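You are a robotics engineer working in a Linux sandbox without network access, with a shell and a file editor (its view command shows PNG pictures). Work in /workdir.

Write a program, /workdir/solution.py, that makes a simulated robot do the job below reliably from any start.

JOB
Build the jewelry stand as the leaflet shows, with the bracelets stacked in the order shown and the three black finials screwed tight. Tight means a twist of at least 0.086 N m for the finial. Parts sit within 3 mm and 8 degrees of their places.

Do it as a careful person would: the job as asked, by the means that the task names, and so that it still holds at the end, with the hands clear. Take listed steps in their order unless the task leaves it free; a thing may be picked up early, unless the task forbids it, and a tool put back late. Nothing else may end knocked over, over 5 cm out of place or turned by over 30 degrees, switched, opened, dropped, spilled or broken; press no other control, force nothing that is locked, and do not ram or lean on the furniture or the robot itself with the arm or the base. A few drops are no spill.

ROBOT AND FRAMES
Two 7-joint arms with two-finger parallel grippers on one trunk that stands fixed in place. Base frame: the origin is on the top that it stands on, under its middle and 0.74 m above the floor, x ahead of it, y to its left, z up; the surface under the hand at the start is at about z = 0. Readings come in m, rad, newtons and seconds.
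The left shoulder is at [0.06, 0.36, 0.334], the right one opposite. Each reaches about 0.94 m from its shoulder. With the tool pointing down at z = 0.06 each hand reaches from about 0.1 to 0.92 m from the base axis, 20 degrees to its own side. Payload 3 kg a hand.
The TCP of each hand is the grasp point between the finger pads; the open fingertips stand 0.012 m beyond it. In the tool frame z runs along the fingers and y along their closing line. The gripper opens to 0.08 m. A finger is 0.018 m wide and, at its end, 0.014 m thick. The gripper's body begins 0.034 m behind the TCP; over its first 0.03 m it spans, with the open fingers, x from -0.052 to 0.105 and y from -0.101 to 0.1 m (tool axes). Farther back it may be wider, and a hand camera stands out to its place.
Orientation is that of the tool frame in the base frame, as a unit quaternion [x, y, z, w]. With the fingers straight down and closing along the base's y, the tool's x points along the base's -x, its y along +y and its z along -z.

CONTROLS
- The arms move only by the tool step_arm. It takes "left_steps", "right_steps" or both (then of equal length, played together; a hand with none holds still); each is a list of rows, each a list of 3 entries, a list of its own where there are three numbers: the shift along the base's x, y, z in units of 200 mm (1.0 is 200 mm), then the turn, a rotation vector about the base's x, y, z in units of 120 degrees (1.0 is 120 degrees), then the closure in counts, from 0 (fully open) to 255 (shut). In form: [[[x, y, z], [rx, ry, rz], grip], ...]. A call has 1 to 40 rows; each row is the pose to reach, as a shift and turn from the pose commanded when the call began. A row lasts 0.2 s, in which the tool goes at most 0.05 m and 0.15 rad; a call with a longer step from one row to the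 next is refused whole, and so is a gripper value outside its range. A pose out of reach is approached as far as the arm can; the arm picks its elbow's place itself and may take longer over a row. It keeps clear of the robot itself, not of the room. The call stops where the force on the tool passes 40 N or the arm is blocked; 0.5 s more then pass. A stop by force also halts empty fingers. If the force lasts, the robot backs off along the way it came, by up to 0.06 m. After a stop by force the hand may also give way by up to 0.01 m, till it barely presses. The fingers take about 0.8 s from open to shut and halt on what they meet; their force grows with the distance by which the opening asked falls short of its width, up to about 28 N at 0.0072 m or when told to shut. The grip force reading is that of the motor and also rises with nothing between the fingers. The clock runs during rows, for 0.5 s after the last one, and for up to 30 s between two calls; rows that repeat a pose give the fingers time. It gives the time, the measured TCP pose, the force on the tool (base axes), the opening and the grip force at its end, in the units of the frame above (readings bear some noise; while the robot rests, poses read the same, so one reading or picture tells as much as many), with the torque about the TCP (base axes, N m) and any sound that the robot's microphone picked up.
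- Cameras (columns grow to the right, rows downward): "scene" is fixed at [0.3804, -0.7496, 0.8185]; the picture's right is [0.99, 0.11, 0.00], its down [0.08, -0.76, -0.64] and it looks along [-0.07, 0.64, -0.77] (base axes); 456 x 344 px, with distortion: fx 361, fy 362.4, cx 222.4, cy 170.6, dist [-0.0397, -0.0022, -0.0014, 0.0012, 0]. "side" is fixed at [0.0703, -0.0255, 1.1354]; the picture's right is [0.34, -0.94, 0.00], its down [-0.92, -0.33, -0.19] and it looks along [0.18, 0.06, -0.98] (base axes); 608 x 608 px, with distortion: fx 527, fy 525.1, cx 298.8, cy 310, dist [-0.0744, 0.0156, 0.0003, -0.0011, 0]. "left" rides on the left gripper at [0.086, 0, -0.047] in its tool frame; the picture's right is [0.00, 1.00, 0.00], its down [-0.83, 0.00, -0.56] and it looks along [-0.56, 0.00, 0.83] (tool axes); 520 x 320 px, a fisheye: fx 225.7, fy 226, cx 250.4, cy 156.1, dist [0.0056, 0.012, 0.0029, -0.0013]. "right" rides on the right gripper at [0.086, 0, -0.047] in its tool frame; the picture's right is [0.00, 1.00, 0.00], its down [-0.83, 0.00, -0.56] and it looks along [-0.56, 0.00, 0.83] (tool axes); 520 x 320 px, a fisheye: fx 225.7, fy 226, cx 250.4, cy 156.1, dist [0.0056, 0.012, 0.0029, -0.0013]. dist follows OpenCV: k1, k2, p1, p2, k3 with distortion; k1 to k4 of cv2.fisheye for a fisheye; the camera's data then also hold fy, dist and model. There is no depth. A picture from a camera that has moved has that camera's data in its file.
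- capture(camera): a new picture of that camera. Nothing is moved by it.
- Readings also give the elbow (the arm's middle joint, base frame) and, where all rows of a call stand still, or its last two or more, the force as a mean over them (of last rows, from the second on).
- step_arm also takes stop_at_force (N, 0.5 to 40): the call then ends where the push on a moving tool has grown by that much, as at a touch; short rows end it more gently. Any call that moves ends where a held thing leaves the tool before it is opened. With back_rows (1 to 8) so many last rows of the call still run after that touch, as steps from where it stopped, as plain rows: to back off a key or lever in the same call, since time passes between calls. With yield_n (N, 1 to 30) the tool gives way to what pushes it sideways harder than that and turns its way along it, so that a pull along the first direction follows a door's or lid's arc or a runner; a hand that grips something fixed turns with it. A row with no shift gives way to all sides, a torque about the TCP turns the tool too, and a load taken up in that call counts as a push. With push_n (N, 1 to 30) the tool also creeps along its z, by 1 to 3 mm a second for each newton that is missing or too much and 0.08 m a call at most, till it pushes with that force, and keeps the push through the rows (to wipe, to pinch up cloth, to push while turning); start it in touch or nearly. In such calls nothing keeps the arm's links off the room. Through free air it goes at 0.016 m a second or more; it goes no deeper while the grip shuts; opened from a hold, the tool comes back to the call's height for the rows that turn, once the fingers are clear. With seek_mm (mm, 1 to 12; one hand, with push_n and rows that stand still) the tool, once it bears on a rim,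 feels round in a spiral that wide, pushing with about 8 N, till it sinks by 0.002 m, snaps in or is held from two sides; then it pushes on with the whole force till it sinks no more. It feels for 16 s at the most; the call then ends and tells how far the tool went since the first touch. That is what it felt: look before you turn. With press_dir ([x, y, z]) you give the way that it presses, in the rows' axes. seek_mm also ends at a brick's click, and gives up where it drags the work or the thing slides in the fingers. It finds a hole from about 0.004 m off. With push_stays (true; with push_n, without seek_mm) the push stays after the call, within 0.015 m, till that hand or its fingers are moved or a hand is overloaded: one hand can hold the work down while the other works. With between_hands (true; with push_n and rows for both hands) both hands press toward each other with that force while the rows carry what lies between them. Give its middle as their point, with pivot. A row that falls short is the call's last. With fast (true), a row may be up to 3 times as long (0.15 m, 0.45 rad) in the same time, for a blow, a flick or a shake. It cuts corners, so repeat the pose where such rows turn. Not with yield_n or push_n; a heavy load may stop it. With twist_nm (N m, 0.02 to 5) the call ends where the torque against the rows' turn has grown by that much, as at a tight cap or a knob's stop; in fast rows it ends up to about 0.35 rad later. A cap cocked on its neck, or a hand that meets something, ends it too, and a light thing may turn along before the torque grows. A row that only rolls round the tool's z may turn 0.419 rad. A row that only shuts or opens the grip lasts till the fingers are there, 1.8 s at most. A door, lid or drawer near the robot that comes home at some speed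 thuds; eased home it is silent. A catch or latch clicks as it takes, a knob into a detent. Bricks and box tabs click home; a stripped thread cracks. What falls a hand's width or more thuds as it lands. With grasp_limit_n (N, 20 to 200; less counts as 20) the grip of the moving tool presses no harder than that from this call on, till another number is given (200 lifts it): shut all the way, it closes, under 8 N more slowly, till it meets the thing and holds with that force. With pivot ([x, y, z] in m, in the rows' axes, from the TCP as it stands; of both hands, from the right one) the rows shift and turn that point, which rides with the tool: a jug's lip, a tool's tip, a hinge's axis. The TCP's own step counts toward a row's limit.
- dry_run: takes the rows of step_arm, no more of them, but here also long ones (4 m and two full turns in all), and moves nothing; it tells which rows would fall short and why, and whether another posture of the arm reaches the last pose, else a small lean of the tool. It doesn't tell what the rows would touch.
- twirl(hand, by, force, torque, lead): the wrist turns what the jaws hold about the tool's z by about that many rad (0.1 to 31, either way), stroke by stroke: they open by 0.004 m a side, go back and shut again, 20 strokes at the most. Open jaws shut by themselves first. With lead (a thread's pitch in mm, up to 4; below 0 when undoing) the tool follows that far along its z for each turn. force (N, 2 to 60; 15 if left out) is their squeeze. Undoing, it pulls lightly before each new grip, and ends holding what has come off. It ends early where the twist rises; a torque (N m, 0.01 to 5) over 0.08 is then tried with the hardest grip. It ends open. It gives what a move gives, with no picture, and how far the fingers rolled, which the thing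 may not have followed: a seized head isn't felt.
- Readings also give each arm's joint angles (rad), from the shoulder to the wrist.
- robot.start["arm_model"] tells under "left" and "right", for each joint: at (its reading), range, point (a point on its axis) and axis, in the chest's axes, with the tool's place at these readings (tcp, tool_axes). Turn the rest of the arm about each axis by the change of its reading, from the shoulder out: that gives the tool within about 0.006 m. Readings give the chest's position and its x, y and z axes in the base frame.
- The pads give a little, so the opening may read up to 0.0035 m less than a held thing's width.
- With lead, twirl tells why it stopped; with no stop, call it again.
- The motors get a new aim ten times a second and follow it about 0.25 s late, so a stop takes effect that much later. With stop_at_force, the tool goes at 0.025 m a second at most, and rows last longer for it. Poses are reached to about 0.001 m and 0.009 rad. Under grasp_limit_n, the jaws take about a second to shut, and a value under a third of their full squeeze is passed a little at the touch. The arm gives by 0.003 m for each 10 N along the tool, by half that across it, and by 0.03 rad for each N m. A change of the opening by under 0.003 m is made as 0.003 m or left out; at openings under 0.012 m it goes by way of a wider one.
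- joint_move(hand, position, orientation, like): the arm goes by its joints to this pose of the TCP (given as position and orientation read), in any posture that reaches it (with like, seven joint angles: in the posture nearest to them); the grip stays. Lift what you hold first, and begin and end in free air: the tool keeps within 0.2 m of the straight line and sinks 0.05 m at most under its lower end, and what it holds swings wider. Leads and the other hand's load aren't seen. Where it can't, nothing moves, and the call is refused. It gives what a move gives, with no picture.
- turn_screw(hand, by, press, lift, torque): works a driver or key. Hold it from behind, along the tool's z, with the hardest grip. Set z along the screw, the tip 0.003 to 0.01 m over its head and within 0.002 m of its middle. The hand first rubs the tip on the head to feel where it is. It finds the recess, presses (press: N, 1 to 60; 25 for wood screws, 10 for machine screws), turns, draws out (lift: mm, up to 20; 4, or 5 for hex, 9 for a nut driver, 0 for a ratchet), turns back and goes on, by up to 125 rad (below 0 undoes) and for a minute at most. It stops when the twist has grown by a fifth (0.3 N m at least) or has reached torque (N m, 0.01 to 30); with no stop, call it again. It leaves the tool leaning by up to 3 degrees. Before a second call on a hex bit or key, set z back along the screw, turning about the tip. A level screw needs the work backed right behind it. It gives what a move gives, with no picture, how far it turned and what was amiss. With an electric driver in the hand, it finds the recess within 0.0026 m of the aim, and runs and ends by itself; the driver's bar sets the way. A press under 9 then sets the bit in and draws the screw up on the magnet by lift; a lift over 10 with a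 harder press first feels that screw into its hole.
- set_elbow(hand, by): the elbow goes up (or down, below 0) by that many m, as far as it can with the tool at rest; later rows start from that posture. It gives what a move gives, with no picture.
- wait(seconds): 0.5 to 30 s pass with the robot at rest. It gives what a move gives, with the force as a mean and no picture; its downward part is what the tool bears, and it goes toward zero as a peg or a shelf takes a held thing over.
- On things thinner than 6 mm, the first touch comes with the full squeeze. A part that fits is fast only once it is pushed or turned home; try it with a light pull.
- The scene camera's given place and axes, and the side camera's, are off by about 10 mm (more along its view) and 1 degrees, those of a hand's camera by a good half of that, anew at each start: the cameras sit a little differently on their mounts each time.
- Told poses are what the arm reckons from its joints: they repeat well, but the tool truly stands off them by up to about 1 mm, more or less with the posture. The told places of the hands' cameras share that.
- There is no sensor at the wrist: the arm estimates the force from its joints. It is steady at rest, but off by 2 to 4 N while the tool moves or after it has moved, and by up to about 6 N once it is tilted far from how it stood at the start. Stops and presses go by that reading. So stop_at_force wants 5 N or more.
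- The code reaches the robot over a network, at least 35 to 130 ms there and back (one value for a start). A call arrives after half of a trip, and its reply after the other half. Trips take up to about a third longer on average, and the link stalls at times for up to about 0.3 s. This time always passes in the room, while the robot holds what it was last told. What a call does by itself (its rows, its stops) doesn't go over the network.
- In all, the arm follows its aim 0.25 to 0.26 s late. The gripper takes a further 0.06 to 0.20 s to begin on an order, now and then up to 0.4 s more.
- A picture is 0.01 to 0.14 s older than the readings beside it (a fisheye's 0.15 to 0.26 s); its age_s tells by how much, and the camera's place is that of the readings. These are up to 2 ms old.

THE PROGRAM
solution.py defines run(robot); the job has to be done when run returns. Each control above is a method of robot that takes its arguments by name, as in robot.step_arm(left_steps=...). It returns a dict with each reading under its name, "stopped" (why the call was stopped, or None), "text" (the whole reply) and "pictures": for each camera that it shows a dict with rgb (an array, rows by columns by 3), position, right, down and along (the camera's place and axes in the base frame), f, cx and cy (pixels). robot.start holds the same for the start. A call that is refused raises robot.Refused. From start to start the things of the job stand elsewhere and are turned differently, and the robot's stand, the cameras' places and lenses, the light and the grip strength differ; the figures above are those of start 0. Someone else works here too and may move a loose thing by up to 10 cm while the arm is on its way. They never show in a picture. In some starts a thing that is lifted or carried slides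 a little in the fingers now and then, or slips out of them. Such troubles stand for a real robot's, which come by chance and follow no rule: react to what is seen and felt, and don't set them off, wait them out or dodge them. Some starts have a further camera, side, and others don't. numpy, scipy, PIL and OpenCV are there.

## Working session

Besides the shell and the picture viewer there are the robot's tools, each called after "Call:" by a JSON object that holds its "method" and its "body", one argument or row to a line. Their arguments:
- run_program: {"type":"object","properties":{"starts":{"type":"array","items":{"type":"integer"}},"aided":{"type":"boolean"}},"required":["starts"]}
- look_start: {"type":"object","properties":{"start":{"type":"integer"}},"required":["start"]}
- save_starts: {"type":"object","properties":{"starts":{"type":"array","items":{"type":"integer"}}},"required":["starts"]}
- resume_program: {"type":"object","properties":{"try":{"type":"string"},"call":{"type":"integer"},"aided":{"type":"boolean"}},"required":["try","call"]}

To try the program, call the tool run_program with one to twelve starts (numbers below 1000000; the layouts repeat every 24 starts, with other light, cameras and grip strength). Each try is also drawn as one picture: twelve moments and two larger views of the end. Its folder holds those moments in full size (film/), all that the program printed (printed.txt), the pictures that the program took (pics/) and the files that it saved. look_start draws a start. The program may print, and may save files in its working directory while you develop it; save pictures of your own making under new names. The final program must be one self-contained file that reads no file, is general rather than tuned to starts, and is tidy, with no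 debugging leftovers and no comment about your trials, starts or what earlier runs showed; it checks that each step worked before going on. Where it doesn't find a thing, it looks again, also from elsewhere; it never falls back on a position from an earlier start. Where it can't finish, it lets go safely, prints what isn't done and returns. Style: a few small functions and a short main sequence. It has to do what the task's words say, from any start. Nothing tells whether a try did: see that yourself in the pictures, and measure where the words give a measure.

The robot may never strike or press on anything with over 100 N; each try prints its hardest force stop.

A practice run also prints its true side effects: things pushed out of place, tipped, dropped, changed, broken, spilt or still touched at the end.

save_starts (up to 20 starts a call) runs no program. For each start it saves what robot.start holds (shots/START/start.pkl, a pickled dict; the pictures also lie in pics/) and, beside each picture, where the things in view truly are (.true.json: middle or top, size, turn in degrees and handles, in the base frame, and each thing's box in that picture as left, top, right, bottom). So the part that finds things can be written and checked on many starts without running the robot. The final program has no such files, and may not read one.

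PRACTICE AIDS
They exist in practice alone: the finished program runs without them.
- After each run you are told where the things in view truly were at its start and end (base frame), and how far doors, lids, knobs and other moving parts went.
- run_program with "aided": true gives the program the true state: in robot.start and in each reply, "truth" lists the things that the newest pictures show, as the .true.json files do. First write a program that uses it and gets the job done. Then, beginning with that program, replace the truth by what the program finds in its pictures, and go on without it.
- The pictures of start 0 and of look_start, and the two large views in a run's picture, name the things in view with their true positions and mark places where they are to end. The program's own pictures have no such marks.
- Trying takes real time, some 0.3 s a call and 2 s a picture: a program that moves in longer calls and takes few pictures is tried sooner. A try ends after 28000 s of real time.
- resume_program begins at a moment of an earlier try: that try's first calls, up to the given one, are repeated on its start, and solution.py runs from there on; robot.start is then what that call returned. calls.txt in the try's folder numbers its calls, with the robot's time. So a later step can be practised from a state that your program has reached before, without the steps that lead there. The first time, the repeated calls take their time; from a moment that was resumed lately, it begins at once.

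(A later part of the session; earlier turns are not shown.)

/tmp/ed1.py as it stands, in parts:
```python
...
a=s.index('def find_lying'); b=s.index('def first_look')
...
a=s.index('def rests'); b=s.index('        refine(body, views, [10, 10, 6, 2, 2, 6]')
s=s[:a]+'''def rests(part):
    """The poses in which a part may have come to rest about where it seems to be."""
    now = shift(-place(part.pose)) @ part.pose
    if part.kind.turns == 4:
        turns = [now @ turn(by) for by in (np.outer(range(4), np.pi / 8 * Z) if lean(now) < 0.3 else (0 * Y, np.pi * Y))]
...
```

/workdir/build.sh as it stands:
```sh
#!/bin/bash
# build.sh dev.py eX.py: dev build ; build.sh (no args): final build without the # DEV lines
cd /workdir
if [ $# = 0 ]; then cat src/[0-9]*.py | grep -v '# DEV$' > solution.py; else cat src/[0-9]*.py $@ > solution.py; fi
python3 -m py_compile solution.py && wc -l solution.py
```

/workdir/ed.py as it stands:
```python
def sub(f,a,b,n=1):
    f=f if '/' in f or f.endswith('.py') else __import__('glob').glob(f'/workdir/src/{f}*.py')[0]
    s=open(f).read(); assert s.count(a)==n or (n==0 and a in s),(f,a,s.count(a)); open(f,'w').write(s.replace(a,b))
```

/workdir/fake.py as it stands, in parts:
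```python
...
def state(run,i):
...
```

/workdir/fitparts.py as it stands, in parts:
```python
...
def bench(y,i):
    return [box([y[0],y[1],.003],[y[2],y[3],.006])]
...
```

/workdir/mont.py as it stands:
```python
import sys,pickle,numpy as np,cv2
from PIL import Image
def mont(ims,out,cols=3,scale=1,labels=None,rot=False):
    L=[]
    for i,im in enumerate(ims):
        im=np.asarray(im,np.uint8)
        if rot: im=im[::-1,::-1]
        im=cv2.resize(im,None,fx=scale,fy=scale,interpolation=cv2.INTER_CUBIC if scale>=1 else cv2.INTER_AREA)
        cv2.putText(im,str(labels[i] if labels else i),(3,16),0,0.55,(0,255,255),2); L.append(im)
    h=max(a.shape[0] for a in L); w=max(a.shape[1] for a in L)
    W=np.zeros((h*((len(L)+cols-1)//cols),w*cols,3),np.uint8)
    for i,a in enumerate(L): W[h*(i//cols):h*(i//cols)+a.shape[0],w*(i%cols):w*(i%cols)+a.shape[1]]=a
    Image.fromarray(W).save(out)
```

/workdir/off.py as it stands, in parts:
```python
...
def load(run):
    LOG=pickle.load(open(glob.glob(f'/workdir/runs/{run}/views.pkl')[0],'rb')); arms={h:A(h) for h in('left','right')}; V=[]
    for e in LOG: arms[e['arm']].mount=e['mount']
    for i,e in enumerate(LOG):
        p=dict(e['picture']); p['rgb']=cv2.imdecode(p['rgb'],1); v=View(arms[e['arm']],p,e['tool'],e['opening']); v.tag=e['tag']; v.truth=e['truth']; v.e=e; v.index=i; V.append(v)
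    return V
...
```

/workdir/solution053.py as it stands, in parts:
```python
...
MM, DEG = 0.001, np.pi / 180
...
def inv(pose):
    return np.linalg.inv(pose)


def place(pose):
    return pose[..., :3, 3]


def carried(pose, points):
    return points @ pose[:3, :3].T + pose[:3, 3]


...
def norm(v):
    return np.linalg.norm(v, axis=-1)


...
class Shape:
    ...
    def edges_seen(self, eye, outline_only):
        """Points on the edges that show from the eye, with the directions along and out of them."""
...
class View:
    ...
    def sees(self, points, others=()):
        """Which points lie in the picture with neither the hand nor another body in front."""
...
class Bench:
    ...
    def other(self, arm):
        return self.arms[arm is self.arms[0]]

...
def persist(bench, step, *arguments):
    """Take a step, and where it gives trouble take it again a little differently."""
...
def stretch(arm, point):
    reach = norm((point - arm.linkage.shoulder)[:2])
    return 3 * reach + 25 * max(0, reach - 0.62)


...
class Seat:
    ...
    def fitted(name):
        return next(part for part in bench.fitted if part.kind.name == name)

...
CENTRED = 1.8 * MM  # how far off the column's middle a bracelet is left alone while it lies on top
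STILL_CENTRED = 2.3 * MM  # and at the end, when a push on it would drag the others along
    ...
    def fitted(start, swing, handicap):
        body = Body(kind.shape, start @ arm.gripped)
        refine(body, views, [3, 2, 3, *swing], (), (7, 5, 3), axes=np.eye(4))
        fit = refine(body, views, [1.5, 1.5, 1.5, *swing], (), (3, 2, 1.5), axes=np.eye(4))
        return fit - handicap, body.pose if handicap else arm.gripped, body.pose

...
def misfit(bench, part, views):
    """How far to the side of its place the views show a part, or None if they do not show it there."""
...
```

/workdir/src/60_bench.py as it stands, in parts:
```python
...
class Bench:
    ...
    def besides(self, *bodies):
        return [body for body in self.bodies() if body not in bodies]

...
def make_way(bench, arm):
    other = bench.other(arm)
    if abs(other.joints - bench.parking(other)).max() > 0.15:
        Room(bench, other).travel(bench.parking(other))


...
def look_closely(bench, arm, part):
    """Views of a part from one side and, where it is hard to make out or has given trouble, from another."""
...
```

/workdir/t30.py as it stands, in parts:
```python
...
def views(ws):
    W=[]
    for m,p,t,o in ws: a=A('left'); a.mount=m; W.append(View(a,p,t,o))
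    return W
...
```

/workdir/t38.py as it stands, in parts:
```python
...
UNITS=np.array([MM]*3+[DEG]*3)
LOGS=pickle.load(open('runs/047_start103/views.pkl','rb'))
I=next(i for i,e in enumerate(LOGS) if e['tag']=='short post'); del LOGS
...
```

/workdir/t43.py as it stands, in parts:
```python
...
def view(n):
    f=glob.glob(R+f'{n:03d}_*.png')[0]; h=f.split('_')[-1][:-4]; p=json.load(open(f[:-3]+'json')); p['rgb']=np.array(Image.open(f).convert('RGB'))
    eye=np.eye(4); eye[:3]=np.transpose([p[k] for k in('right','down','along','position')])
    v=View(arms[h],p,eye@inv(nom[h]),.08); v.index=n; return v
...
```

View /workdir/v/a.png

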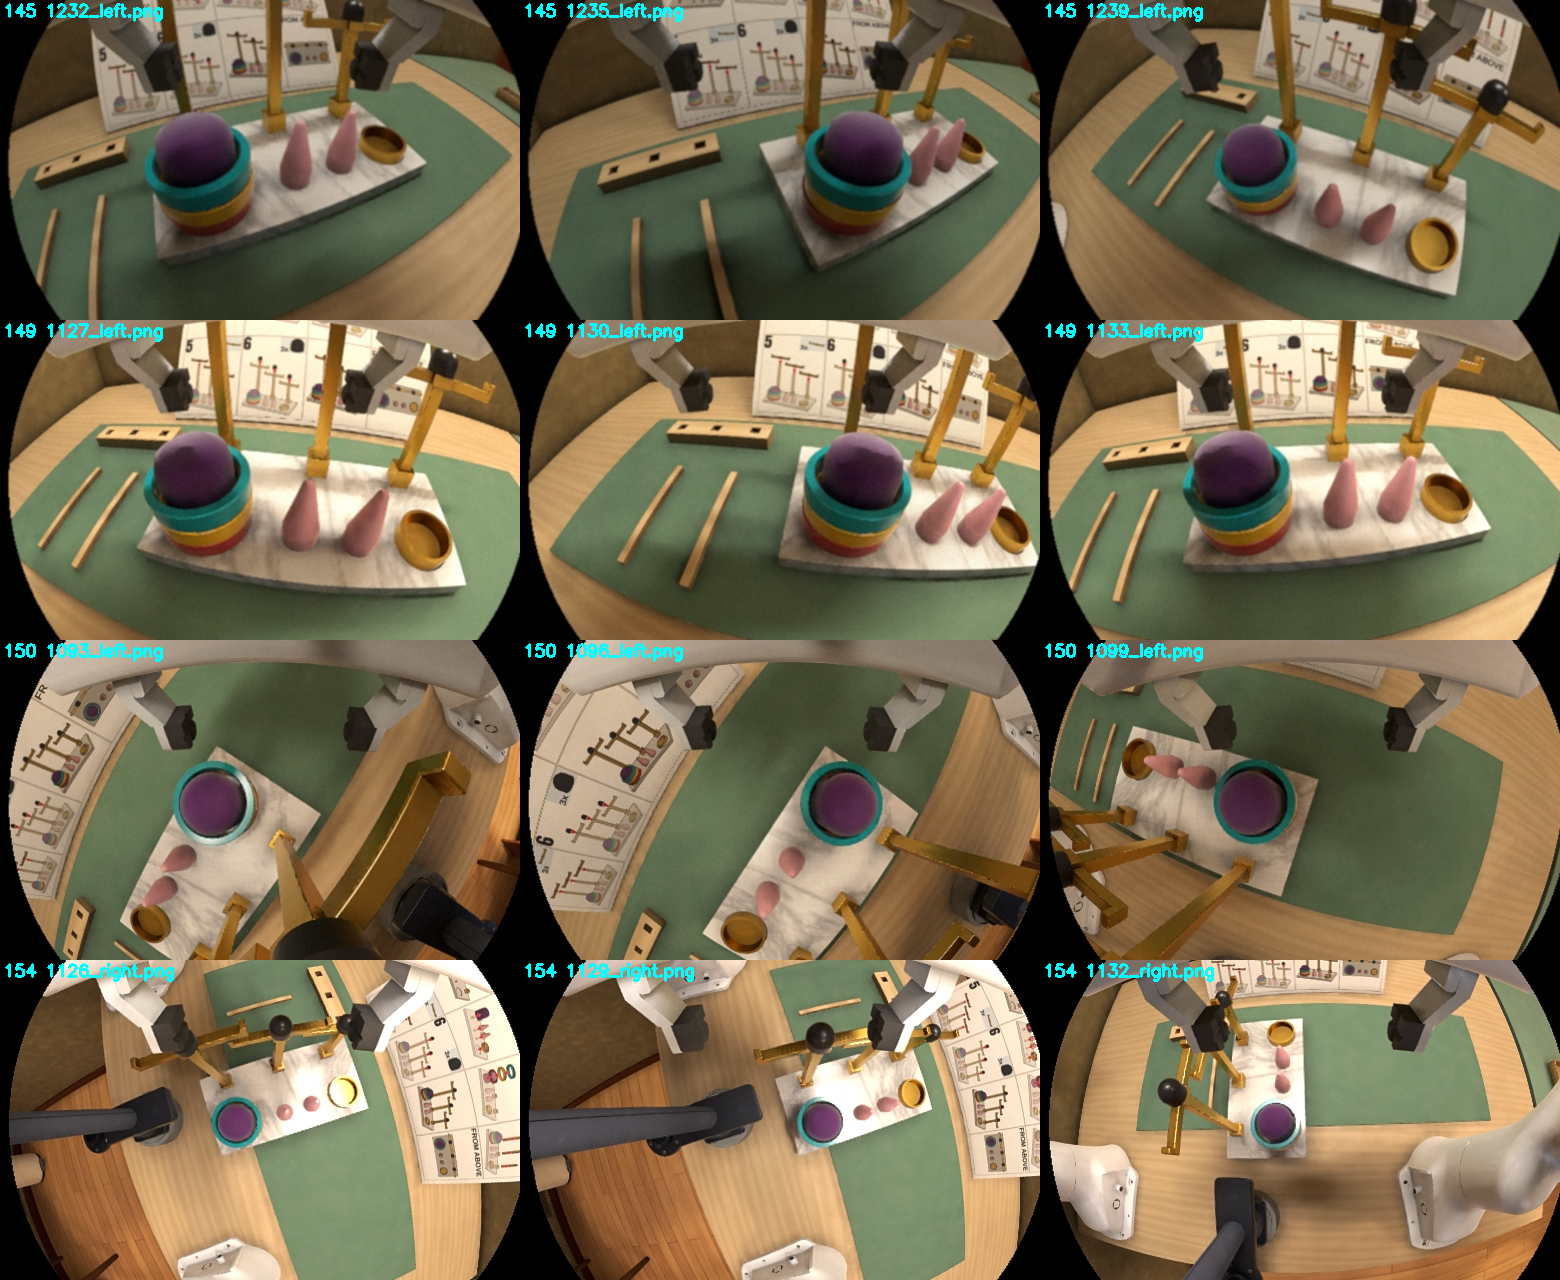

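View /workdir/v/b.png

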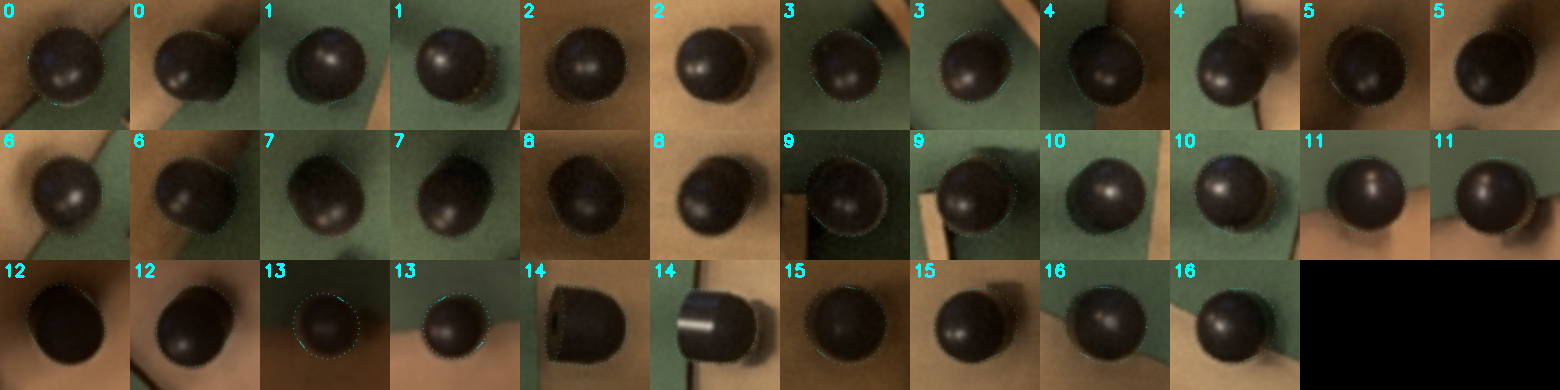

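```bash
cd /workdir; sed -i 's/^UNITS=/UNITS=/; s/tr=lambda f:.*$/import off; off.tr=lambda f:""/' t43.py; timeout 200 python3 t43.py 2>&1 | sed -n '/==/,$p' | grep -v carrier | cut -c1-160
python3 - <<'E'
import glob,cv2,os
from mont import mont
fs=sorted(glob.glob(f'runs/053_start149/pics/*.png'),key=lambda f:int(os.path.basename(f).split('_')[0]))[-20:-4:2]
ims=[cv2.imread(f)[::-1,::-1,::-1].copy() for f in fs]+[cv2.resize(cv2.imread(sorted(glob.glob('runs/053_start149/film/*.png'))[-2])[:,:,::-1],(520,320))]
mont(ims,'v/a.png',3,labels=[os.path.basename(f) for f in fs]+['film'])
E
```

```text
==
  seated v364 sure 0.31 [0.5967 0.2301 0.5473] 
(364,) [0.0006 0.0002 0.    ]
  seated v368 sure 0.23 [0.2052 0.0317 0.794 ] 
(368, 371, 374, 377) [0.0002 0.     0.    ]
  seated v368 sure 0.23 [0.5928 0.1068 1.0415] 
(368, 371) [0.0006 0.0001 0.    ]
  seated v374 sure 0.24 [0.0744 0.0571 0.5717] 
(374, 377) [0.0001 0.0001 0.    ]
  seated v398 sure 0.36 [ 0.4591 -0.2158  0.5526] 
(398, 401) [ 0.0005 -0.0002  0.    ]
  seated v409 sure 0.36 [0.6061 0.0547 0.2444] 
(409,) [0.0006 0.0001 0.    ]
  seated v432 sure 0.43 [-0.1542 -0.111   0.4062] 
(432, 435) [-0.0002 -0.0001  0.    ]
  seated v442 sure 0.42 [0.1527 0.0195 0.2063] 
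(442,) [0.0002 0.     0.    ]
  seated v476 sure 0.02 [-3.3223 -1.0627  0.1555] 
(476,) None
  seated v954 sure 0.40 [2.418  1.9185 0.8971] 
(954, 957, 960, 963) [0.0024 0.0019 0.    ]
  seated v968 sure 0.29 [2.6386 1.7541 0.5788] 
(968, 971, 974, 977) [0.0026 0.0018 0.    ]
  seated v980 sure 0.19 [2.4482 2.4118 0.6192] 
(980, 983, 986, 989) [0.0024 0.0024 0.    ]
  seated v992 sure 0.31 [2.6689 1.9426 0.6229] 
(992, 995, 998, 1002) [0.0027 0.0019 0.    ]
```

View /workdir/v/a.png

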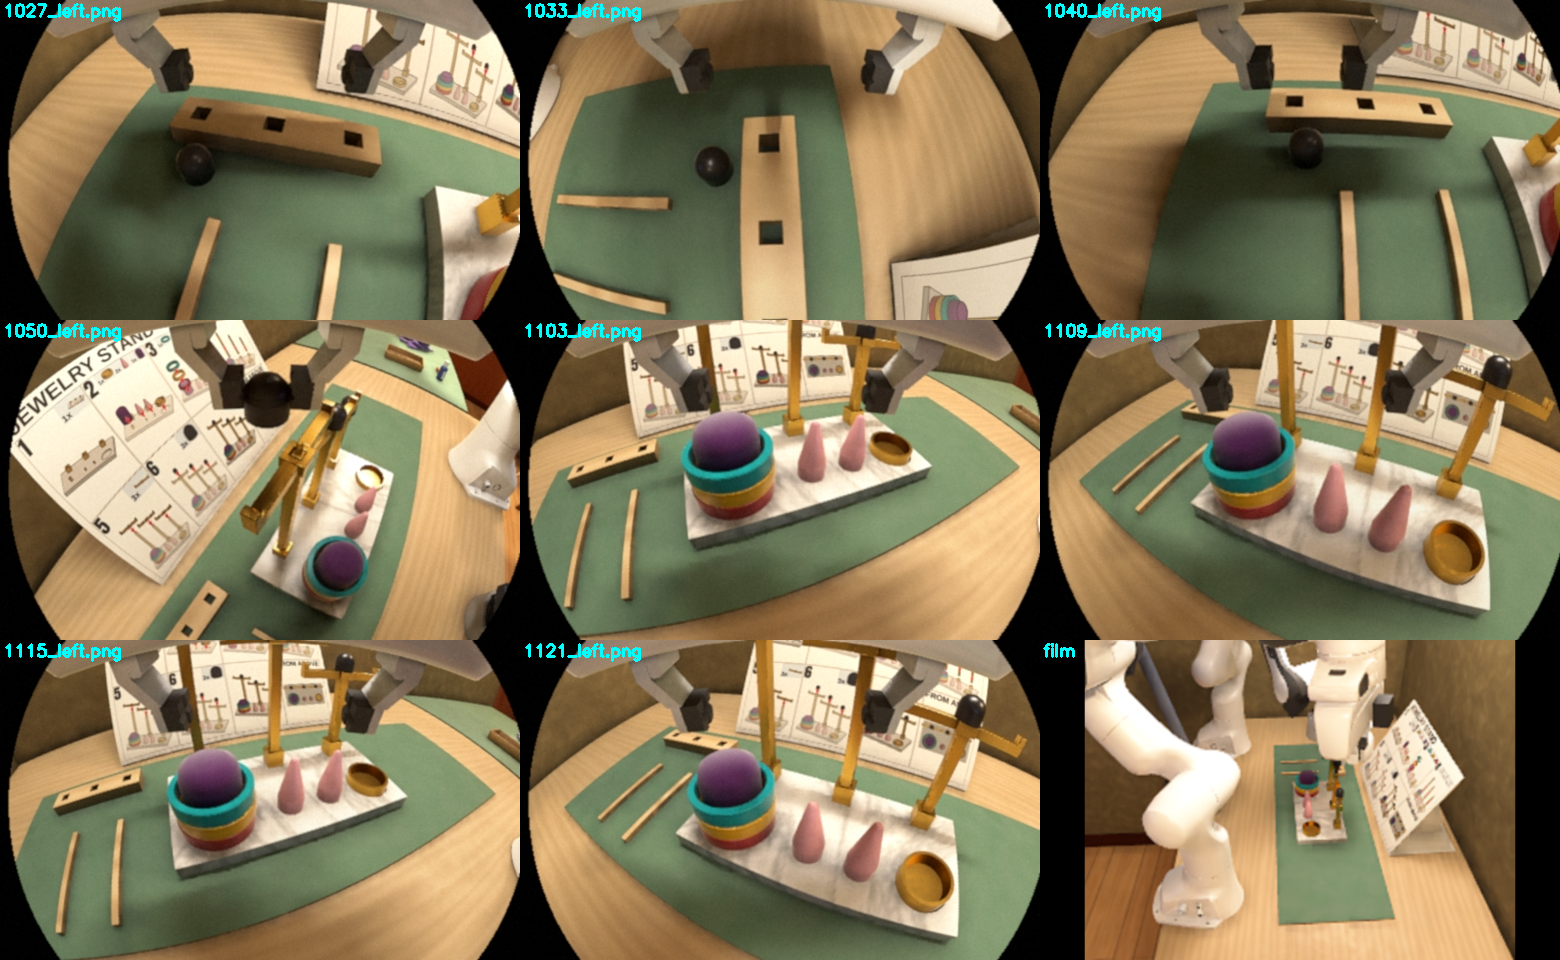

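View /workdir/v/b.png

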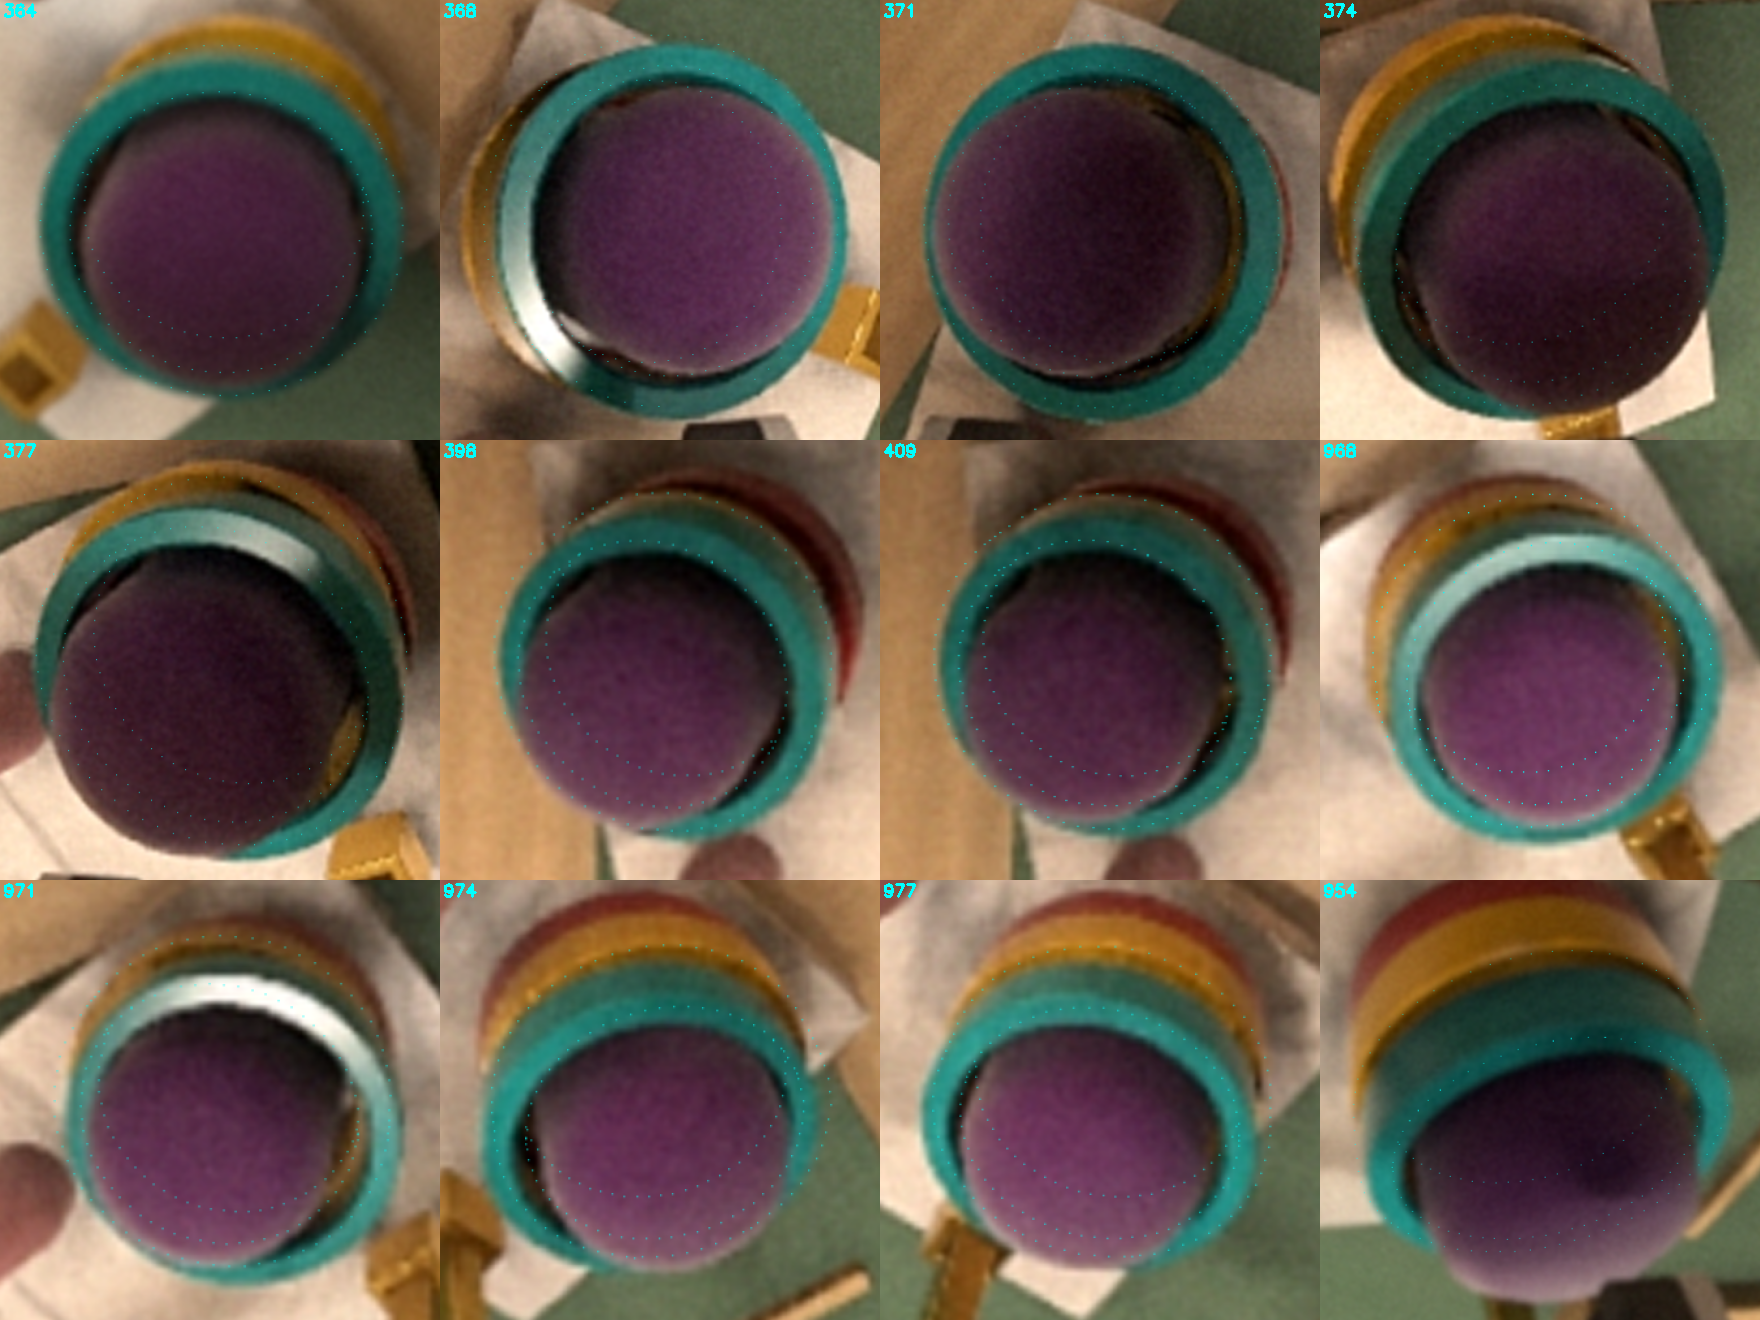

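```bash
cd /workdir; sed -e '/^for ns in ((954/,$d' -e '/for ns in ((364/d' t43.py > t44.py; cat >> t44.py <<'E'
import os
b.fitted=b.fitted[:10]
ns=sorted(int(os.path.basename(f).split('_')[0]) for f in glob.glob(R+'*.png'))
for n in ns:
    if 442<n<941:
        v=view(n)
        if v.sees(teal.skin).mean()>.9 and norm(place(v.eye)-teal.middle)<.36: print('N',n,v.arm.name,(place(v.tool)/MM).round(),misfit(b,teal,[v]))
E
timeout 200 python3 t44.py 2>&1 | grep -A0 -E '^N|seated' | grep -v '^--' | cut -c1-100 | paste - -
```

```text
  seated v465 sure 0.08 [-0.4756  0.1296 -0.0882] 	N 465 left [349. -39. 161.] [-0.0005  0.0001 -0.    ]
  seated v576 sure 0.36 [ 0.3185 -0.2347  0.4174] 	N 576 left [366.  58. 223.] [ 0.0003 -0.0002  0.    ]
  seated v579 sure 0.31 [-0.0721  0.22    0.4731] 	N 579 left [327.  48. 223.] [-0.0001  0.0002  0.    ]
  seated v586 sure 0.33 [ 0.8311 -0.4813  0.4092] 	N 586 left [347.  52. 233.] [ 0.0008 -0.0005  0.    ]
  seated v592 sure 0.50 [0.2902 0.3822 0.3471] 	N 592 right [283. 293. 193.] [0.0003 0.0004 0.    ]
  seated v595 sure 0.39 [0.4848 0.0161 0.4186] 	N 595 right [260. 196. 193.] [0.0005 0.     0.    ]
  seated v599 sure 0.34 [ 0.141  -0.5019  0.4805] 	N 599 right [252. 144. 259.] [ 0.0001 -0.0005  0.    ]
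  seated v602 sure 0.25 [ 0.0253 -0.1807  0.3127] 	N 602 right [152. 141. 259.] [ 0.     -0.0002  0.    ]
  seated v649 sure 0.26 [0.0672 0.1289 0.1468] 	N 649 right [304. 135. 263.] [0.0001 0.0001 0.    ]
  seated v652 sure 0.33 [ 0.0211 -0.0606  0.1634] 	N 652 right [342. 145. 263.] [ 0.     -0.0001  0.    ]
  seated v660 sure 0.32 [0.3879 1.6776 0.2542] 	N 660 right [323. 141. 273.] [0.0004 0.0017 0.    ]
  seated v838 sure 0.30 [ 0.1989 -0.7467  0.2334] 	N 838 left [342. 150. 273.] [ 0.0002 -0.0007  0.    ]
  seated v841 sure 0.32 [ 0.7519 -0.0263  0.2104] 	N 841 left [307. 131. 273.] [ 0.0008 -0.      0.    ]
  seated v918 sure 0.54 [-0.507  -0.5315  0.2096] 	N 918 left [202.   8. 260.] [-0.0005 -0.0005  0.    ]
  seated v921 sure 0.51 [-0.5359 -0.1623  0.1304] 	N 921 left [141.  86. 260.] [-0.0005 -0.0002  0.    ]
  seated v924 sure 0.42 [-0.3944  0.5497  0.0667] 	N 924 left [348.  41. 260.] [-0.0004  0.0005  0.    ]
  seated v927 sure 0.49 [-0.2718 -0.3247  0.086 ] 	N 927 left [256.   2. 260.] [-0.0003 -0.0003  0.    ]
  seated v931 sure 0.28 [-0.1975 -0.6574  0.3986] 	N 931 left [204.  79. 220.] [-0.0002 -0.0007  0.    ]
  seated v934 sure 0.18 [-0.0562 -0.4739  0.2755] 	N 934 left [241. 171. 220.] [-0.0001 -0.0005  0.    ]
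  seated v937 sure 0.52 [-0.3804  0.0277  0.1197] 	N 937 left [241.  11. 194.] [-0.0004  0.      0.    ]
  seated v940 sure 0.53 [-0.2507 -0.1734  0.0468] 	N 940 left [161.  70. 194.] [-0.0003 -0.0002  0.    ]
```

```bash
cd /workdir; sed -e '/^import os/,$d' t44.py > t45.py; cat >> t45.py <<'E'
red,yellow=b.fitted[4:6]; F=list(b.fitted)
for k,ns in ((6,(322,325,329,332)),(6,(353,356)),(7,(364,)),(7,(368,371,374,377)),(7,(398,401,409)),(9,(432,435,442)),(13,(592,595,599,602)),(13,(649,652,660)),(16,(918,921,924,927)),(16,(931,934,937,940)),(16,(954,957,960,963))):
    b.fitted=F[:k]
    print('N',ns,*[(m/MM).round(1)[:2] if (m:=misfit(b,p,[view(n) for n in ns])) is not None else None for p in (red,yellow)])
E
timeout 200 python3 t45.py 2>&1 | grep -E '^N'; sed -n '936,958p' runs/053_start147/calls.txt | tr '\n' ';'
```

```text
N (322, 325, 329, 332) None [-0.1  0.1]
N (353, 356) None [ 0.1 -0.2]
N (364,) None [-4.7 -1. ]
N (368, 371, 374, 377) None [-3.6 -2.8]
N (398, 401, 409) [-2.8 -2.7] None
N (432, 435, 442) [-0. -0.] [-4.5 -3. ]
N (592, 595, 599, 602) [0.6 0.3] [-4.3 -2.8]
N (649, 652, 660) [0.5 0.8] [-2.7 -1.7]
N (918, 921, 924, 927) [-0.   0.1] [-4.4 -2.5]
N (931, 934, 937, 940) [0.4 0.7] [-4.6 -2.6]
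N (954, 957, 960, 963) [0.  0.3] [-1.4 -0.8]
936 1655.9 s capture;937 1657.0 s step_arm;938 1658.1 s wait;939 1658.1 s capture;940 1664.1 s joint_move;941 1665.1 s wait;942 1665.2 s capture;943 1666.3 s step_arm;944 1667.4 s wait;945 1667.4 s capture;946 1670.4 s joint_move;947 1671.5 s wait;948 1671.5 s capture;949 1672.7 s step_arm;950 1673.7 s wait;951 1673.8 s capture;952 1678.1 s joint_move;953 1679.3 s step_arm;954 1681.5 s joint_move;955 1685.1 s step_arm;956 1686.2 s step_arm;957 1687.2 s step_arm;958 1688.9 s step_arm;
```

```bash
cd /workdir; python3 - <<'E'
from ed import sub
sub('82','''    if kind.play:
        with suppress(Trouble):  # it is checked again at the end
            persist(bench, centre, part, CENTRED)
''','''    for bracelet in [other for other in bench.fitted[-2:] if other.kind.play and kind.play]:  # the one below may shift
        with suppress(Trouble):  # it is checked again at the end
            persist(bench, centre, bracelet, CENTRED if bracelet is part else STILL_CENTRED)
''')
sub('82','''and at the end, when a push on it would drag the others along''','''and later, when a push on it would drag the others along''')
E
./build.sh; awk 'length>120' solution.py; diff solution053.py solution.py; for d in runs/053_*; do echo $d $(stat -c %y $d/pics/000_left.png | cut -c12-19) $(stat -c %y $d/pics/007_left.png | cut -c12-19) $(stat -c %y $d/film.png | cut -c12-19); done
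```

```text
2144 solution.py
1675c1675
< STILL_CENTRED = 2.3 * MM  # and at the end, when a push on it would drag the others along
---
> STILL_CENTRED = 2.3 * MM  # and later, when a push on it would drag the others along
2070c2070
<     if kind.play:
---
>     for bracelet in [other for other in bench.fitted[-2:] if other.kind.play and kind.play]:  # the one below may shift
2072c2072
<             persist(bench, centre, part, CENTRED)
---
>             persist(bench, centre, bracelet, CENTRED if bracelet is part else STILL_CENTRED)
runs/053_start143 00:00:00 00:00:00 00:00:00
runs/053_start144 00:00:00 00:00:00 00:00:00
runs/053_start145 00:00:00 00:00:00 00:00:00
runs/053_start146 00:00:00 00:00:00 00:00:00
runs/053_start147 00:00:00 00:00:00 00:00:00
runs/053_start148 00:00:00 00:00:00 00:00:00
runs/053_start149 00:00:00 00:00:00 00:00:00
runs/053_start150 00:00:00 00:00:00 00:00:00
runs/053_start151 00:00:00 00:00:00 00:00:00
runs/053_start152 00:00:00 00:00:00 00:00:00
runs/053_start153 00:00:00 00:00:00 00:00:00
runs/053_start154 00:00:00 00:00:00 00:00:00
```

```bash
cd /workdir; grep -h "^real" runs/048_*/printed.txt; cat > t46.py <<'E'
from off import *
import off
UNITS=np.array([MM]*3+[DEG]*3); off.tr=lambda f:''
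from fake import *
r,b=state('047_start103',next(i for i,e in enumerate(pickle.load(open('runs/047_start103/views.pkl','rb'))) if e['tag']=='tall post'))
print([p.kind.name for p in b.fitted])
seen=[]
for p in b.fitted[4:6]:
    arm=min(b.arms,key=lambda a:stretch(a,p.middle)); make_way(b,arm)
    for v in look_closely(b,arm,p):
        P=carried(p.pose,p.shape.edges_seen(carried(inv(p.pose),place(v.eye)),False)[0])
        print(p.kind.name,(place(v.eye)-p.middle)/MM,'visible %.2f'%v.sees(P,b.besides(p)).mean())
E
timeout 100 python3 t46.py 2>&1 | tail -12; grep -h "seated" runs/048_start11[0-3]/printed.txt | grep bracelet | awk '{print $2,$4}' | tr '\n' ';'
```

```text
real 3670 s cpu 148 s views 189
real 3984 s cpu 168 s views 211
real 3915 s cpu 154 s views 191
real 4458 s cpu 257 s views 248
real 3851 s cpu 206 s views 220
real 3568 s cpu 144 s views 177
real 3719 s cpu 215 s views 223
real 4062 s cpu 156 s views 191
real 3822 s cpu 173 s views 203
real 4129 s cpu 266 s views 228
real 3546 s cpu 142 s views 179
real 4584 s cpu 177 s views 207
['cone', 'cone', 'column', 'cup', 'red bracelet', 'yellow bracelet', 'teal bracelet']
red bracelet [-115.4   48.6  170.2] visible 0.18
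red bracelet [-43.2 117.7 170.2] visible 0.19
red bracelet [-77.7 -98.2 170.2] visible 0.18
red bracelet [-124.9  -10.1  170.2] visible 0.18
yellow bracelet [-96.1  28.3 128.8] visible 0.23
yellow bracelet [-23.9  97.4 128.8] visible 0.21
yellow bracelet [-74.  -96.3 108.9] visible 0.20
yellow bracelet [-121.3   -8.2  108.9] visible 0.20
```

Call:
{"method": "run_program", "body": {
  "starts": [171,155,156,157,158,159]
}}

```text
start 171: the program ran to its end; ended at 1992 s after 1179 calls; force stops 0; side effects: none; picture: runs/054_start171/film.png
truly, at the start (base frame, m): marble base middle [0.3, 0.041, 0.026], turned -76.0 degrees; bracelet column middle [0.394, -0.161, 0.042], turned 121.0 degrees; resin bracelet middle [0.181, -0.235, 0.011], turned -59.0 degrees; resin bracelet middle [0.286, -0.165, 0.014], turned -90.0 degrees; resin bracelet middle [0.337, -0.376, 0.012], turned -96.0 degrees; ring cone middle [0.473, 0.143, 0.035], turned -136.0 degrees; ring cone middle [0.46, 0.064, 0.035], turned -112.0 degrees; earring cup middle [0.464, -0.025, 0.015], turned -90.0 degrees; tall brass post middle [0.441, 0.305, 0.111], turned -90.0 degrees; necklace bar middle [0.329, 0.485, 0.013], turned -64.0 degrees; medium brass post middle [0.441, 0.36, 0.091], turned -90.0 degrees; necklace bar middle [0.339, 0.294, 0.023], turned 134.0 degrees; short brass post middle [0.441, 0.25, 0.071], turned -90.0 degrees; necklace bar middle [0.199, 0.263, 0.009], turned -86.0 degrees; finial middle [0.409, 0.437, 0.018], turned 40.0 degrees; finial middle [0.461, 0.442, 0.018], turned -85.0 degrees
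truly, at the end (base frame, m): marble base middle [0.3, 0.041, 0.026], turned -76.0 degrees; bracelet column middle [0.254, 0.12, 0.06], turned -138.0 degrees; resin bracelet middle [0.254, 0.12, 0.032], turned 57.0 degrees; resin bracelet middle [0.254, 0.12, 0.048], turned -67.0 degrees; resin bracelet middle [0.254, 0.12, 0.064], turned -23.0 degrees; ring cone middle [0.278, -0.002, 0.053], turned 179.0 degrees; ring cone middle [0.266, 0.045, 0.053], turned 157.0 degrees; earring cup middle [0.296, -0.06, 0.027], turned -20.0 degrees; tall brass post middle [0.325, 0.14, 0.128], turned -166.0 degrees; necklace bar middle [0.347, 0.052, 0.183], turned -76.0 degrees; medium brass post middle [0.347, 0.052, 0.108], turned -164.0 degrees; necklace bar middle [0.368, -0.035, 0.143], turned 102.0 degrees; short brass post middle [0.368, -0.035, 0.088], turned -164.0 degrees; necklace bar middle [0.325, 0.139, 0.223], turned 104.0 degrees; finial middle [0.368, -0.035, 0.155], turned -1.0 degrees; finial middle [0.347, 0.052, 0.195], turned -91.0 degrees
Trying again: the red bracelet has moved.
Trying again: the bar slipped out of the fingers.
Trying again: the bar slipped out of the fingers.
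Trying again: the bar slipped out of the fingers.
Trying again: the bar slipped out of the fingers.

start 155: the program ran to its end; ended at 1826 s after 1018 calls; force stops 0; side effects: none; picture: runs/054_start155/film.png
truly, at the start (base frame, m): marble base middle [0.346, -0.1, 0.026], turned -90.0 degrees; bracelet column middle [0.441, -0.288, 0.042], turned 105.0 degrees; resin bracelet middle [0.286, -0.43, 0.014], turned -90.0 degrees; resin bracelet middle [0.257, -0.322, 0.014], turned 44.0 degrees; resin bracelet middle [0.46, -0.401, 0.014], turned 151.0 degrees; ring cone middle [0.467, 0.039, 0.035], turned -55.0 degrees; ring cone middle [0.462, -0.215, 0.035], turned 113.0 degrees; earring cup middle [0.467, -0.142, 0.015], turned -93.0 degrees; tall brass post middle [0.441, 0.155, 0.111], turned -90.0 degrees; necklace bar middle [0.237, 0.03, 0.015], turned 105.0 degrees; medium brass post middle [0.441, 0.21, 0.091], turned -90.0 degrees; necklace bar middle [0.334, 0.153, 0.023], turned -90.0 degrees; short brass post middle [0.441, 0.1, 0.071], turned -90.0 degrees; necklace bar middle [0.226, 0.208, 0.017], turned -40.0 degrees; finial middle [0.364, 0.256, 0.018], turned 115.0 degrees; finial middle [0.38, 0.132, 0.018], turned 151.0 degrees
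truly, at the end (base frame, m): marble base middle [0.346, -0.1, 0.026], turned -90.0 degrees; bracelet column middle [0.321, -0.012, 0.06], turned 22.0 degrees; resin bracelet middle [0.32, -0.013, 0.032], turned -88.0 degrees; resin bracelet middle [0.321, -0.012, 0.048], turned 19.0 degrees; resin bracelet middle [0.321, -0.011, 0.064], turned 16.0 degrees; ring cone middle [0.314, -0.136, 0.053], turned 35.0 degrees; ring cone middle [0.314, -0.088, 0.053], turned 47.0 degrees; earring cup middle [0.318, -0.197, 0.027], turned -35.0 degrees; tall brass post middle [0.394, -0.01, 0.129], turned -90.0 degrees; necklace bar middle [0.394, -0.19, 0.143], turned 89.0 degrees; medium brass post middle [0.394, -0.1, 0.109], turned -93.0 degrees; necklace bar middle [0.394, -0.1, 0.183], turned -89.0 degrees; short brass post middle [0.394, -0.19, 0.089], turned -87.0 degrees; necklace bar middle [0.395, -0.01, 0.223], turned -90.0 degrees; finial middle [0.394, -0.19, 0.155], turned 48.0 degrees; finial middle [0.394, -0.1, 0.195], turned 2.0 degrees

start 156: the program ran to its end; ended at 1805 s after 1004 calls; force stops 0; side effects: none; picture: runs/054_start156/film.png
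truly, at the start (base frame, m): marble base middle [0.346, -0.05, 0.026], turned -90.0 degrees; bracelet column middle [0.469, -0.248, 0.042], turned 75.0 degrees; resin bracelet middle [0.189, -0.339, 0.012], turned 79.0 degrees; resin bracelet middle [0.286, -0.265, 0.014], turned -90.0 degrees; resin bracelet middle [0.283, -0.478, 0.011], turned 77.0 degrees; ring cone middle [0.466, 0.05, 0.035], turned -90.0 degrees; ring cone middle [0.359, 0.122, 0.035], turned 151.0 degrees; earring cup middle [0.464, -0.125, 0.015], turned -90.0 degrees; tall brass post middle [0.441, 0.205, 0.111], turned -90.0 degrees; necklace bar middle [0.207, -0.014, 0.013], turned -98.0 degrees; medium brass post middle [0.441, 0.26, 0.091], turned -90.0 degrees; necklace bar middle [0.354, 0.224, 0.023], turned -55.0 degrees; short brass post middle [0.441, 0.15, 0.071], turned -90.0 degrees; necklace bar middle [0.469, 0.347, 0.015], turned -64.0 degrees; finial middle [0.21, 0.099, 0.016], turned -46.0 degrees; finial middle [0.378, 0.389, 0.012], turned 131.0 degrees
truly, at the end (base frame, m): marble base middle [0.346, -0.05, 0.026], turned -90.0 degrees; bracelet column middle [0.32, 0.038, 0.06], turned 135.0 degrees; resin bracelet middle [0.321, 0.038, 0.032], turned -85.0 degrees; resin bracelet middle [0.321, 0.037, 0.048], turned -32.0 degrees; resin bracelet middle [0.321, 0.038, 0.064], turned 168.0 degrees; ring cone middle [0.314, -0.086, 0.053], turned -14.0 degrees; ring cone middle [0.315, -0.038, 0.053], turned -157.0 degrees; earring cup middle [0.319, -0.148, 0.027], turned -27.0 degrees; tall brass post middle [0.394, 0.04, 0.129], turned -88.0 degrees; necklace bar middle [0.394, 0.04, 0.223], turned -90.0 degrees; medium brass post middle [0.394, -0.05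, 0.109], turned -177.0 degrees; necklace bar middle [0.394, -0.05, 0.183], turned -90.0 degrees; short brass post middle [0.394, -0.14, 0.089], turned -88.0 degrees; necklace bar middle [0.394, -0.14, 0.143], turned 90.0 degrees; finial middle [0.394, -0.05, 0.195], turned -31.0 degrees; finial middle [0.394, -0.14, 0.155], turned 22.0 degrees

start 157: the program ran to its end; ended at 1908 s after 1092 calls; force stops 0; side effects: none; picture: runs/054_start157/film.png
truly, at the start (base frame, m): marble base middle [0.346, 0.05, 0.026], turned -90.0 degrees; bracelet column middle [0.467, -0.128, 0.042], turned -109.0 degrees; resin bracelet middle [0.126, -0.152, 0.008], turned -31.0 degrees; resin bracelet middle [0.25, -0.304, 0.014], turned -105.0 degrees; resin bracelet middle [0.455, -0.346, 0.014], turned -79.0 degrees; ring cone middle [0.48, 0.17, 0.035], turned -17.0 degrees; ring cone middle [0.458, 0.041, 0.035], turned 127.0 degrees; earring cup middle [0.464, -0.025, 0.015], turned -90.0 degrees; tall brass post middle [0.441, 0.305, 0.111], turned -90.0 degrees; necklace bar middle [0.235, 0.316, 0.019], turned -58.0 degrees; medium brass post middle [0.441, 0.36, 0.091], turned -90.0 degrees; necklace bar middle [0.306, 0.29, 0.023], turned -90.0 degrees; short brass post middle [0.441, 0.25, 0.071], turned -90.0 degrees; necklace bar middle [0.379, 0.317, 0.022], turned 130.0 degrees; finial middle [0.398, 0.483, 0.012], turned -86.0 degrees; finial middle [0.317, 0.447, 0.018], turned -126.0 degrees
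truly, at the end (base frame, m): marble base middle [0.347, 0.05, 0.026], turned -90.0 degrees; bracelet column middle [0.32, 0.138, 0.06], turned -44.0 degrees; resin bracelet middle [0.32, 0.138, 0.032], turned 179.0 degrees; resin bracelet middle [0.322, 0.138, 0.048], turned 136.0 degrees; resin bracelet middle [0.321, 0.138, 0.064], turned 176.0 degrees; ring cone middle [0.314, 0.014, 0.053], turned -60.0 degrees; ring cone middle [0.314, 0.062, 0.053], turned 113.0 degrees; earring cup middle [0.319, -0.048, 0.027], turned -26.0 degrees; tall brass post middle [0.395, 0.14, 0.129], turned 92.0 degrees; necklace bar middle [0.395, 0.14, 0.223], turned -90.0 degrees; medium brass post middle [0.395, 0.05, 0.109], turned -177.0 degrees; necklace bar middle [0.395, 0.05, 0.183], turned -91.0 degrees; short brass post middle [0.395, -0.04, 0.089], turned -178.0 degrees; necklace bar middle [0.395, -0.04, 0.143], turned -90.0 degrees; finial middle [0.395, -0.04, 0.155], turned 117.0 degrees; finial middle [0.395, 0.14, 0.235], turned -33.0 degrees
Trying again: the finial has moved.

start 158: the program ran to its end; ended at 2093 s after 1209 calls; force stops 0; side effects: none; picture: runs/054_start158/film.png
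truly, at the start (base frame, m): marble base middle [0.346, 0.05, 0.026], turned -90.0 degrees; bracelet column middle [0.4, -0.145, 0.042], turned -62.0 degrees; resin bracelet middle [0.172, -0.223, 0.008], turned 98.0 degrees; resin bracelet middle [0.286, -0.165, 0.014], turned -90.0 degrees; resin bracelet middle [0.481, -0.257, 0.014], turned -108.0 degrees; ring cone middle [0.466, 0.15, 0.035], turned -90.0 degrees; ring cone middle [0.471, 0.069, 0.035], turned -91.0 degrees; earring cup middle [0.464, -0.025, 0.015], turned -90.0 degrees; tall brass post middle [0.441, 0.305, 0.111], turned -90.0 degrees; necklace bar middle [0.216, 0.283, 0.017], turned 62.0 degrees; medium brass post middle [0.441, 0.36, 0.091], turned -90.0 degrees; necklace bar middle [0.306, 0.29, 0.023], turned -90.0 degrees; short brass post middle [0.441, 0.25, 0.071], turned -90.0 degrees; necklace bar middle [0.502, 0.395, 0.014], turned 65.0 degrees; finial middle [0.226, 0.12, 0.018], turned -107.0 degrees; finial middle [0.339, 0.504, 0.012], turned 37.0 degrees
truly, at the end (base frame, m): marble base middle [0.346, 0.05, 0.026], turned -90.0 degrees; bracelet column middle [0.32, 0.138, 0.06], turned 54.0 degrees; resin bracelet middle [0.321, 0.138, 0.032], turned 70.0 degrees; resin bracelet middle [0.321, 0.138, 0.048], turned -90.0 degrees; resin bracelet middle [0.32, 0.139, 0.064], turned -167.0 degrees; ring cone middle [0.314, 0.063, 0.053], turned -116.0 degrees; ring cone middle [0.314, 0.015, 0.053], turned -138.0 degrees; earring cup middle [0.318, -0.048, 0.027], turned -29.0 degrees; tall brass post middle [0.394, 0.14, 0.129], turned -91.0 degrees; necklace bar middle [0.394, 0.14, 0.223], turned -91.0 degrees; medium brass post middle [0.394, 0.05, 0.109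], turned -178.0 degrees; necklace bar middle [0.394, 0.05, 0.183], turned -92.0 degrees; short brass post middle [0.394, -0.04, 0.089], turned -178.0 degrees; necklace bar middle [0.393, -0.04, 0.143], turned 89.0 degrees; finial middle [0.394, 0.14, 0.235], turned -80.0 degrees; finial middle [0.394, 0.05, 0.195], turned 43.0 degrees
Trying again: the bar slipped out of the fingers.
Trying again: the bar slipped out of the fingers.

start 159: the program ran to its end; ended at 1883 s after 1010 calls; force stops 0; side effects: none; picture: runs/054_start159/film.png
truly, at the start (base frame, m): marble base middle [0.346, -0.05, 0.026], turned -90.0 degrees; bracelet column middle [0.417, -0.271, 0.042], turned 58.0 degrees; resin bracelet middle [0.219, -0.409, 0.014], turned 121.0 degrees; resin bracelet middle [0.236, -0.273, 0.014], turned 10.0 degrees; resin bracelet middle [0.343, -0.362, 0.014], turned 89.0 degrees; ring cone middle [0.455, 0.057, 0.035], turned 100.0 degrees; ring cone middle [0.447, 0.005, 0.035], turned -108.0 degrees; earring cup middle [0.464, -0.125, 0.015], turned -90.0 degrees; tall brass post middle [0.441, 0.205, 0.111], turned -90.0 degrees; necklace bar middle [0.217, 0.222, 0.018], turned -150.0 degrees; medium brass post middle [0.441, 0.26, 0.091], turned -90.0 degrees; necklace bar middle [0.235, 0.007, 0.015], turned 85.0 degrees; short brass post middle [0.441, 0.15, 0.071], turned -90.0 degrees; necklace bar middle [0.326, 0.19, 0.023], turned -120.0 degrees; finial middle [0.238, 0.397, 0.012], turned 34.0 degrees; finial middle [0.435, 0.365, 0.012], turned -5.0 degrees
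truly, at the end (base frame, m): marble base middle [0.346, -0.05, 0.026], turned -90.0 degrees; bracelet column middle [0.32, 0.038, 0.06], turned 73.0 degrees; resin bracelet middle [0.32, 0.039, 0.032], turned 61.0 degrees; resin bracelet middle [0.321, 0.037, 0.048], turned 86.0 degrees; resin bracelet middle [0.32, 0.038, 0.064], turned 136.0 degrees; ring cone middle [0.314, -0.086, 0.053], turned 61.0 degrees; ring cone middle [0.314, -0.038, 0.053], turned -89.0 degrees; earring cup middle [0.318, -0.148, 0.027], turned -27.0 degrees; tall brass post middle [0.394, 0.04, 0.129], turned 90.0 degrees; necklace bar middle [0.394, -0.05, 0.183], turned 88.0 degrees; medium brass post middle [0.394, -0.05, 0.109], turned -178.0 degrees; necklace bar middle [0.394, 0.04, 0.223], turned 90.0 degrees; short brass post middle [0.394, -0.14, 0.089], turned -88.0 degrees; necklace bar middle [0.393, -0.14, 0.143], turned 90.0 degrees; finial middle [0.394, 0.04, 0.235], turned -50.0 degrees; finial middle [0.394, -0.14, 0.155], turned -124.0 degrees
```

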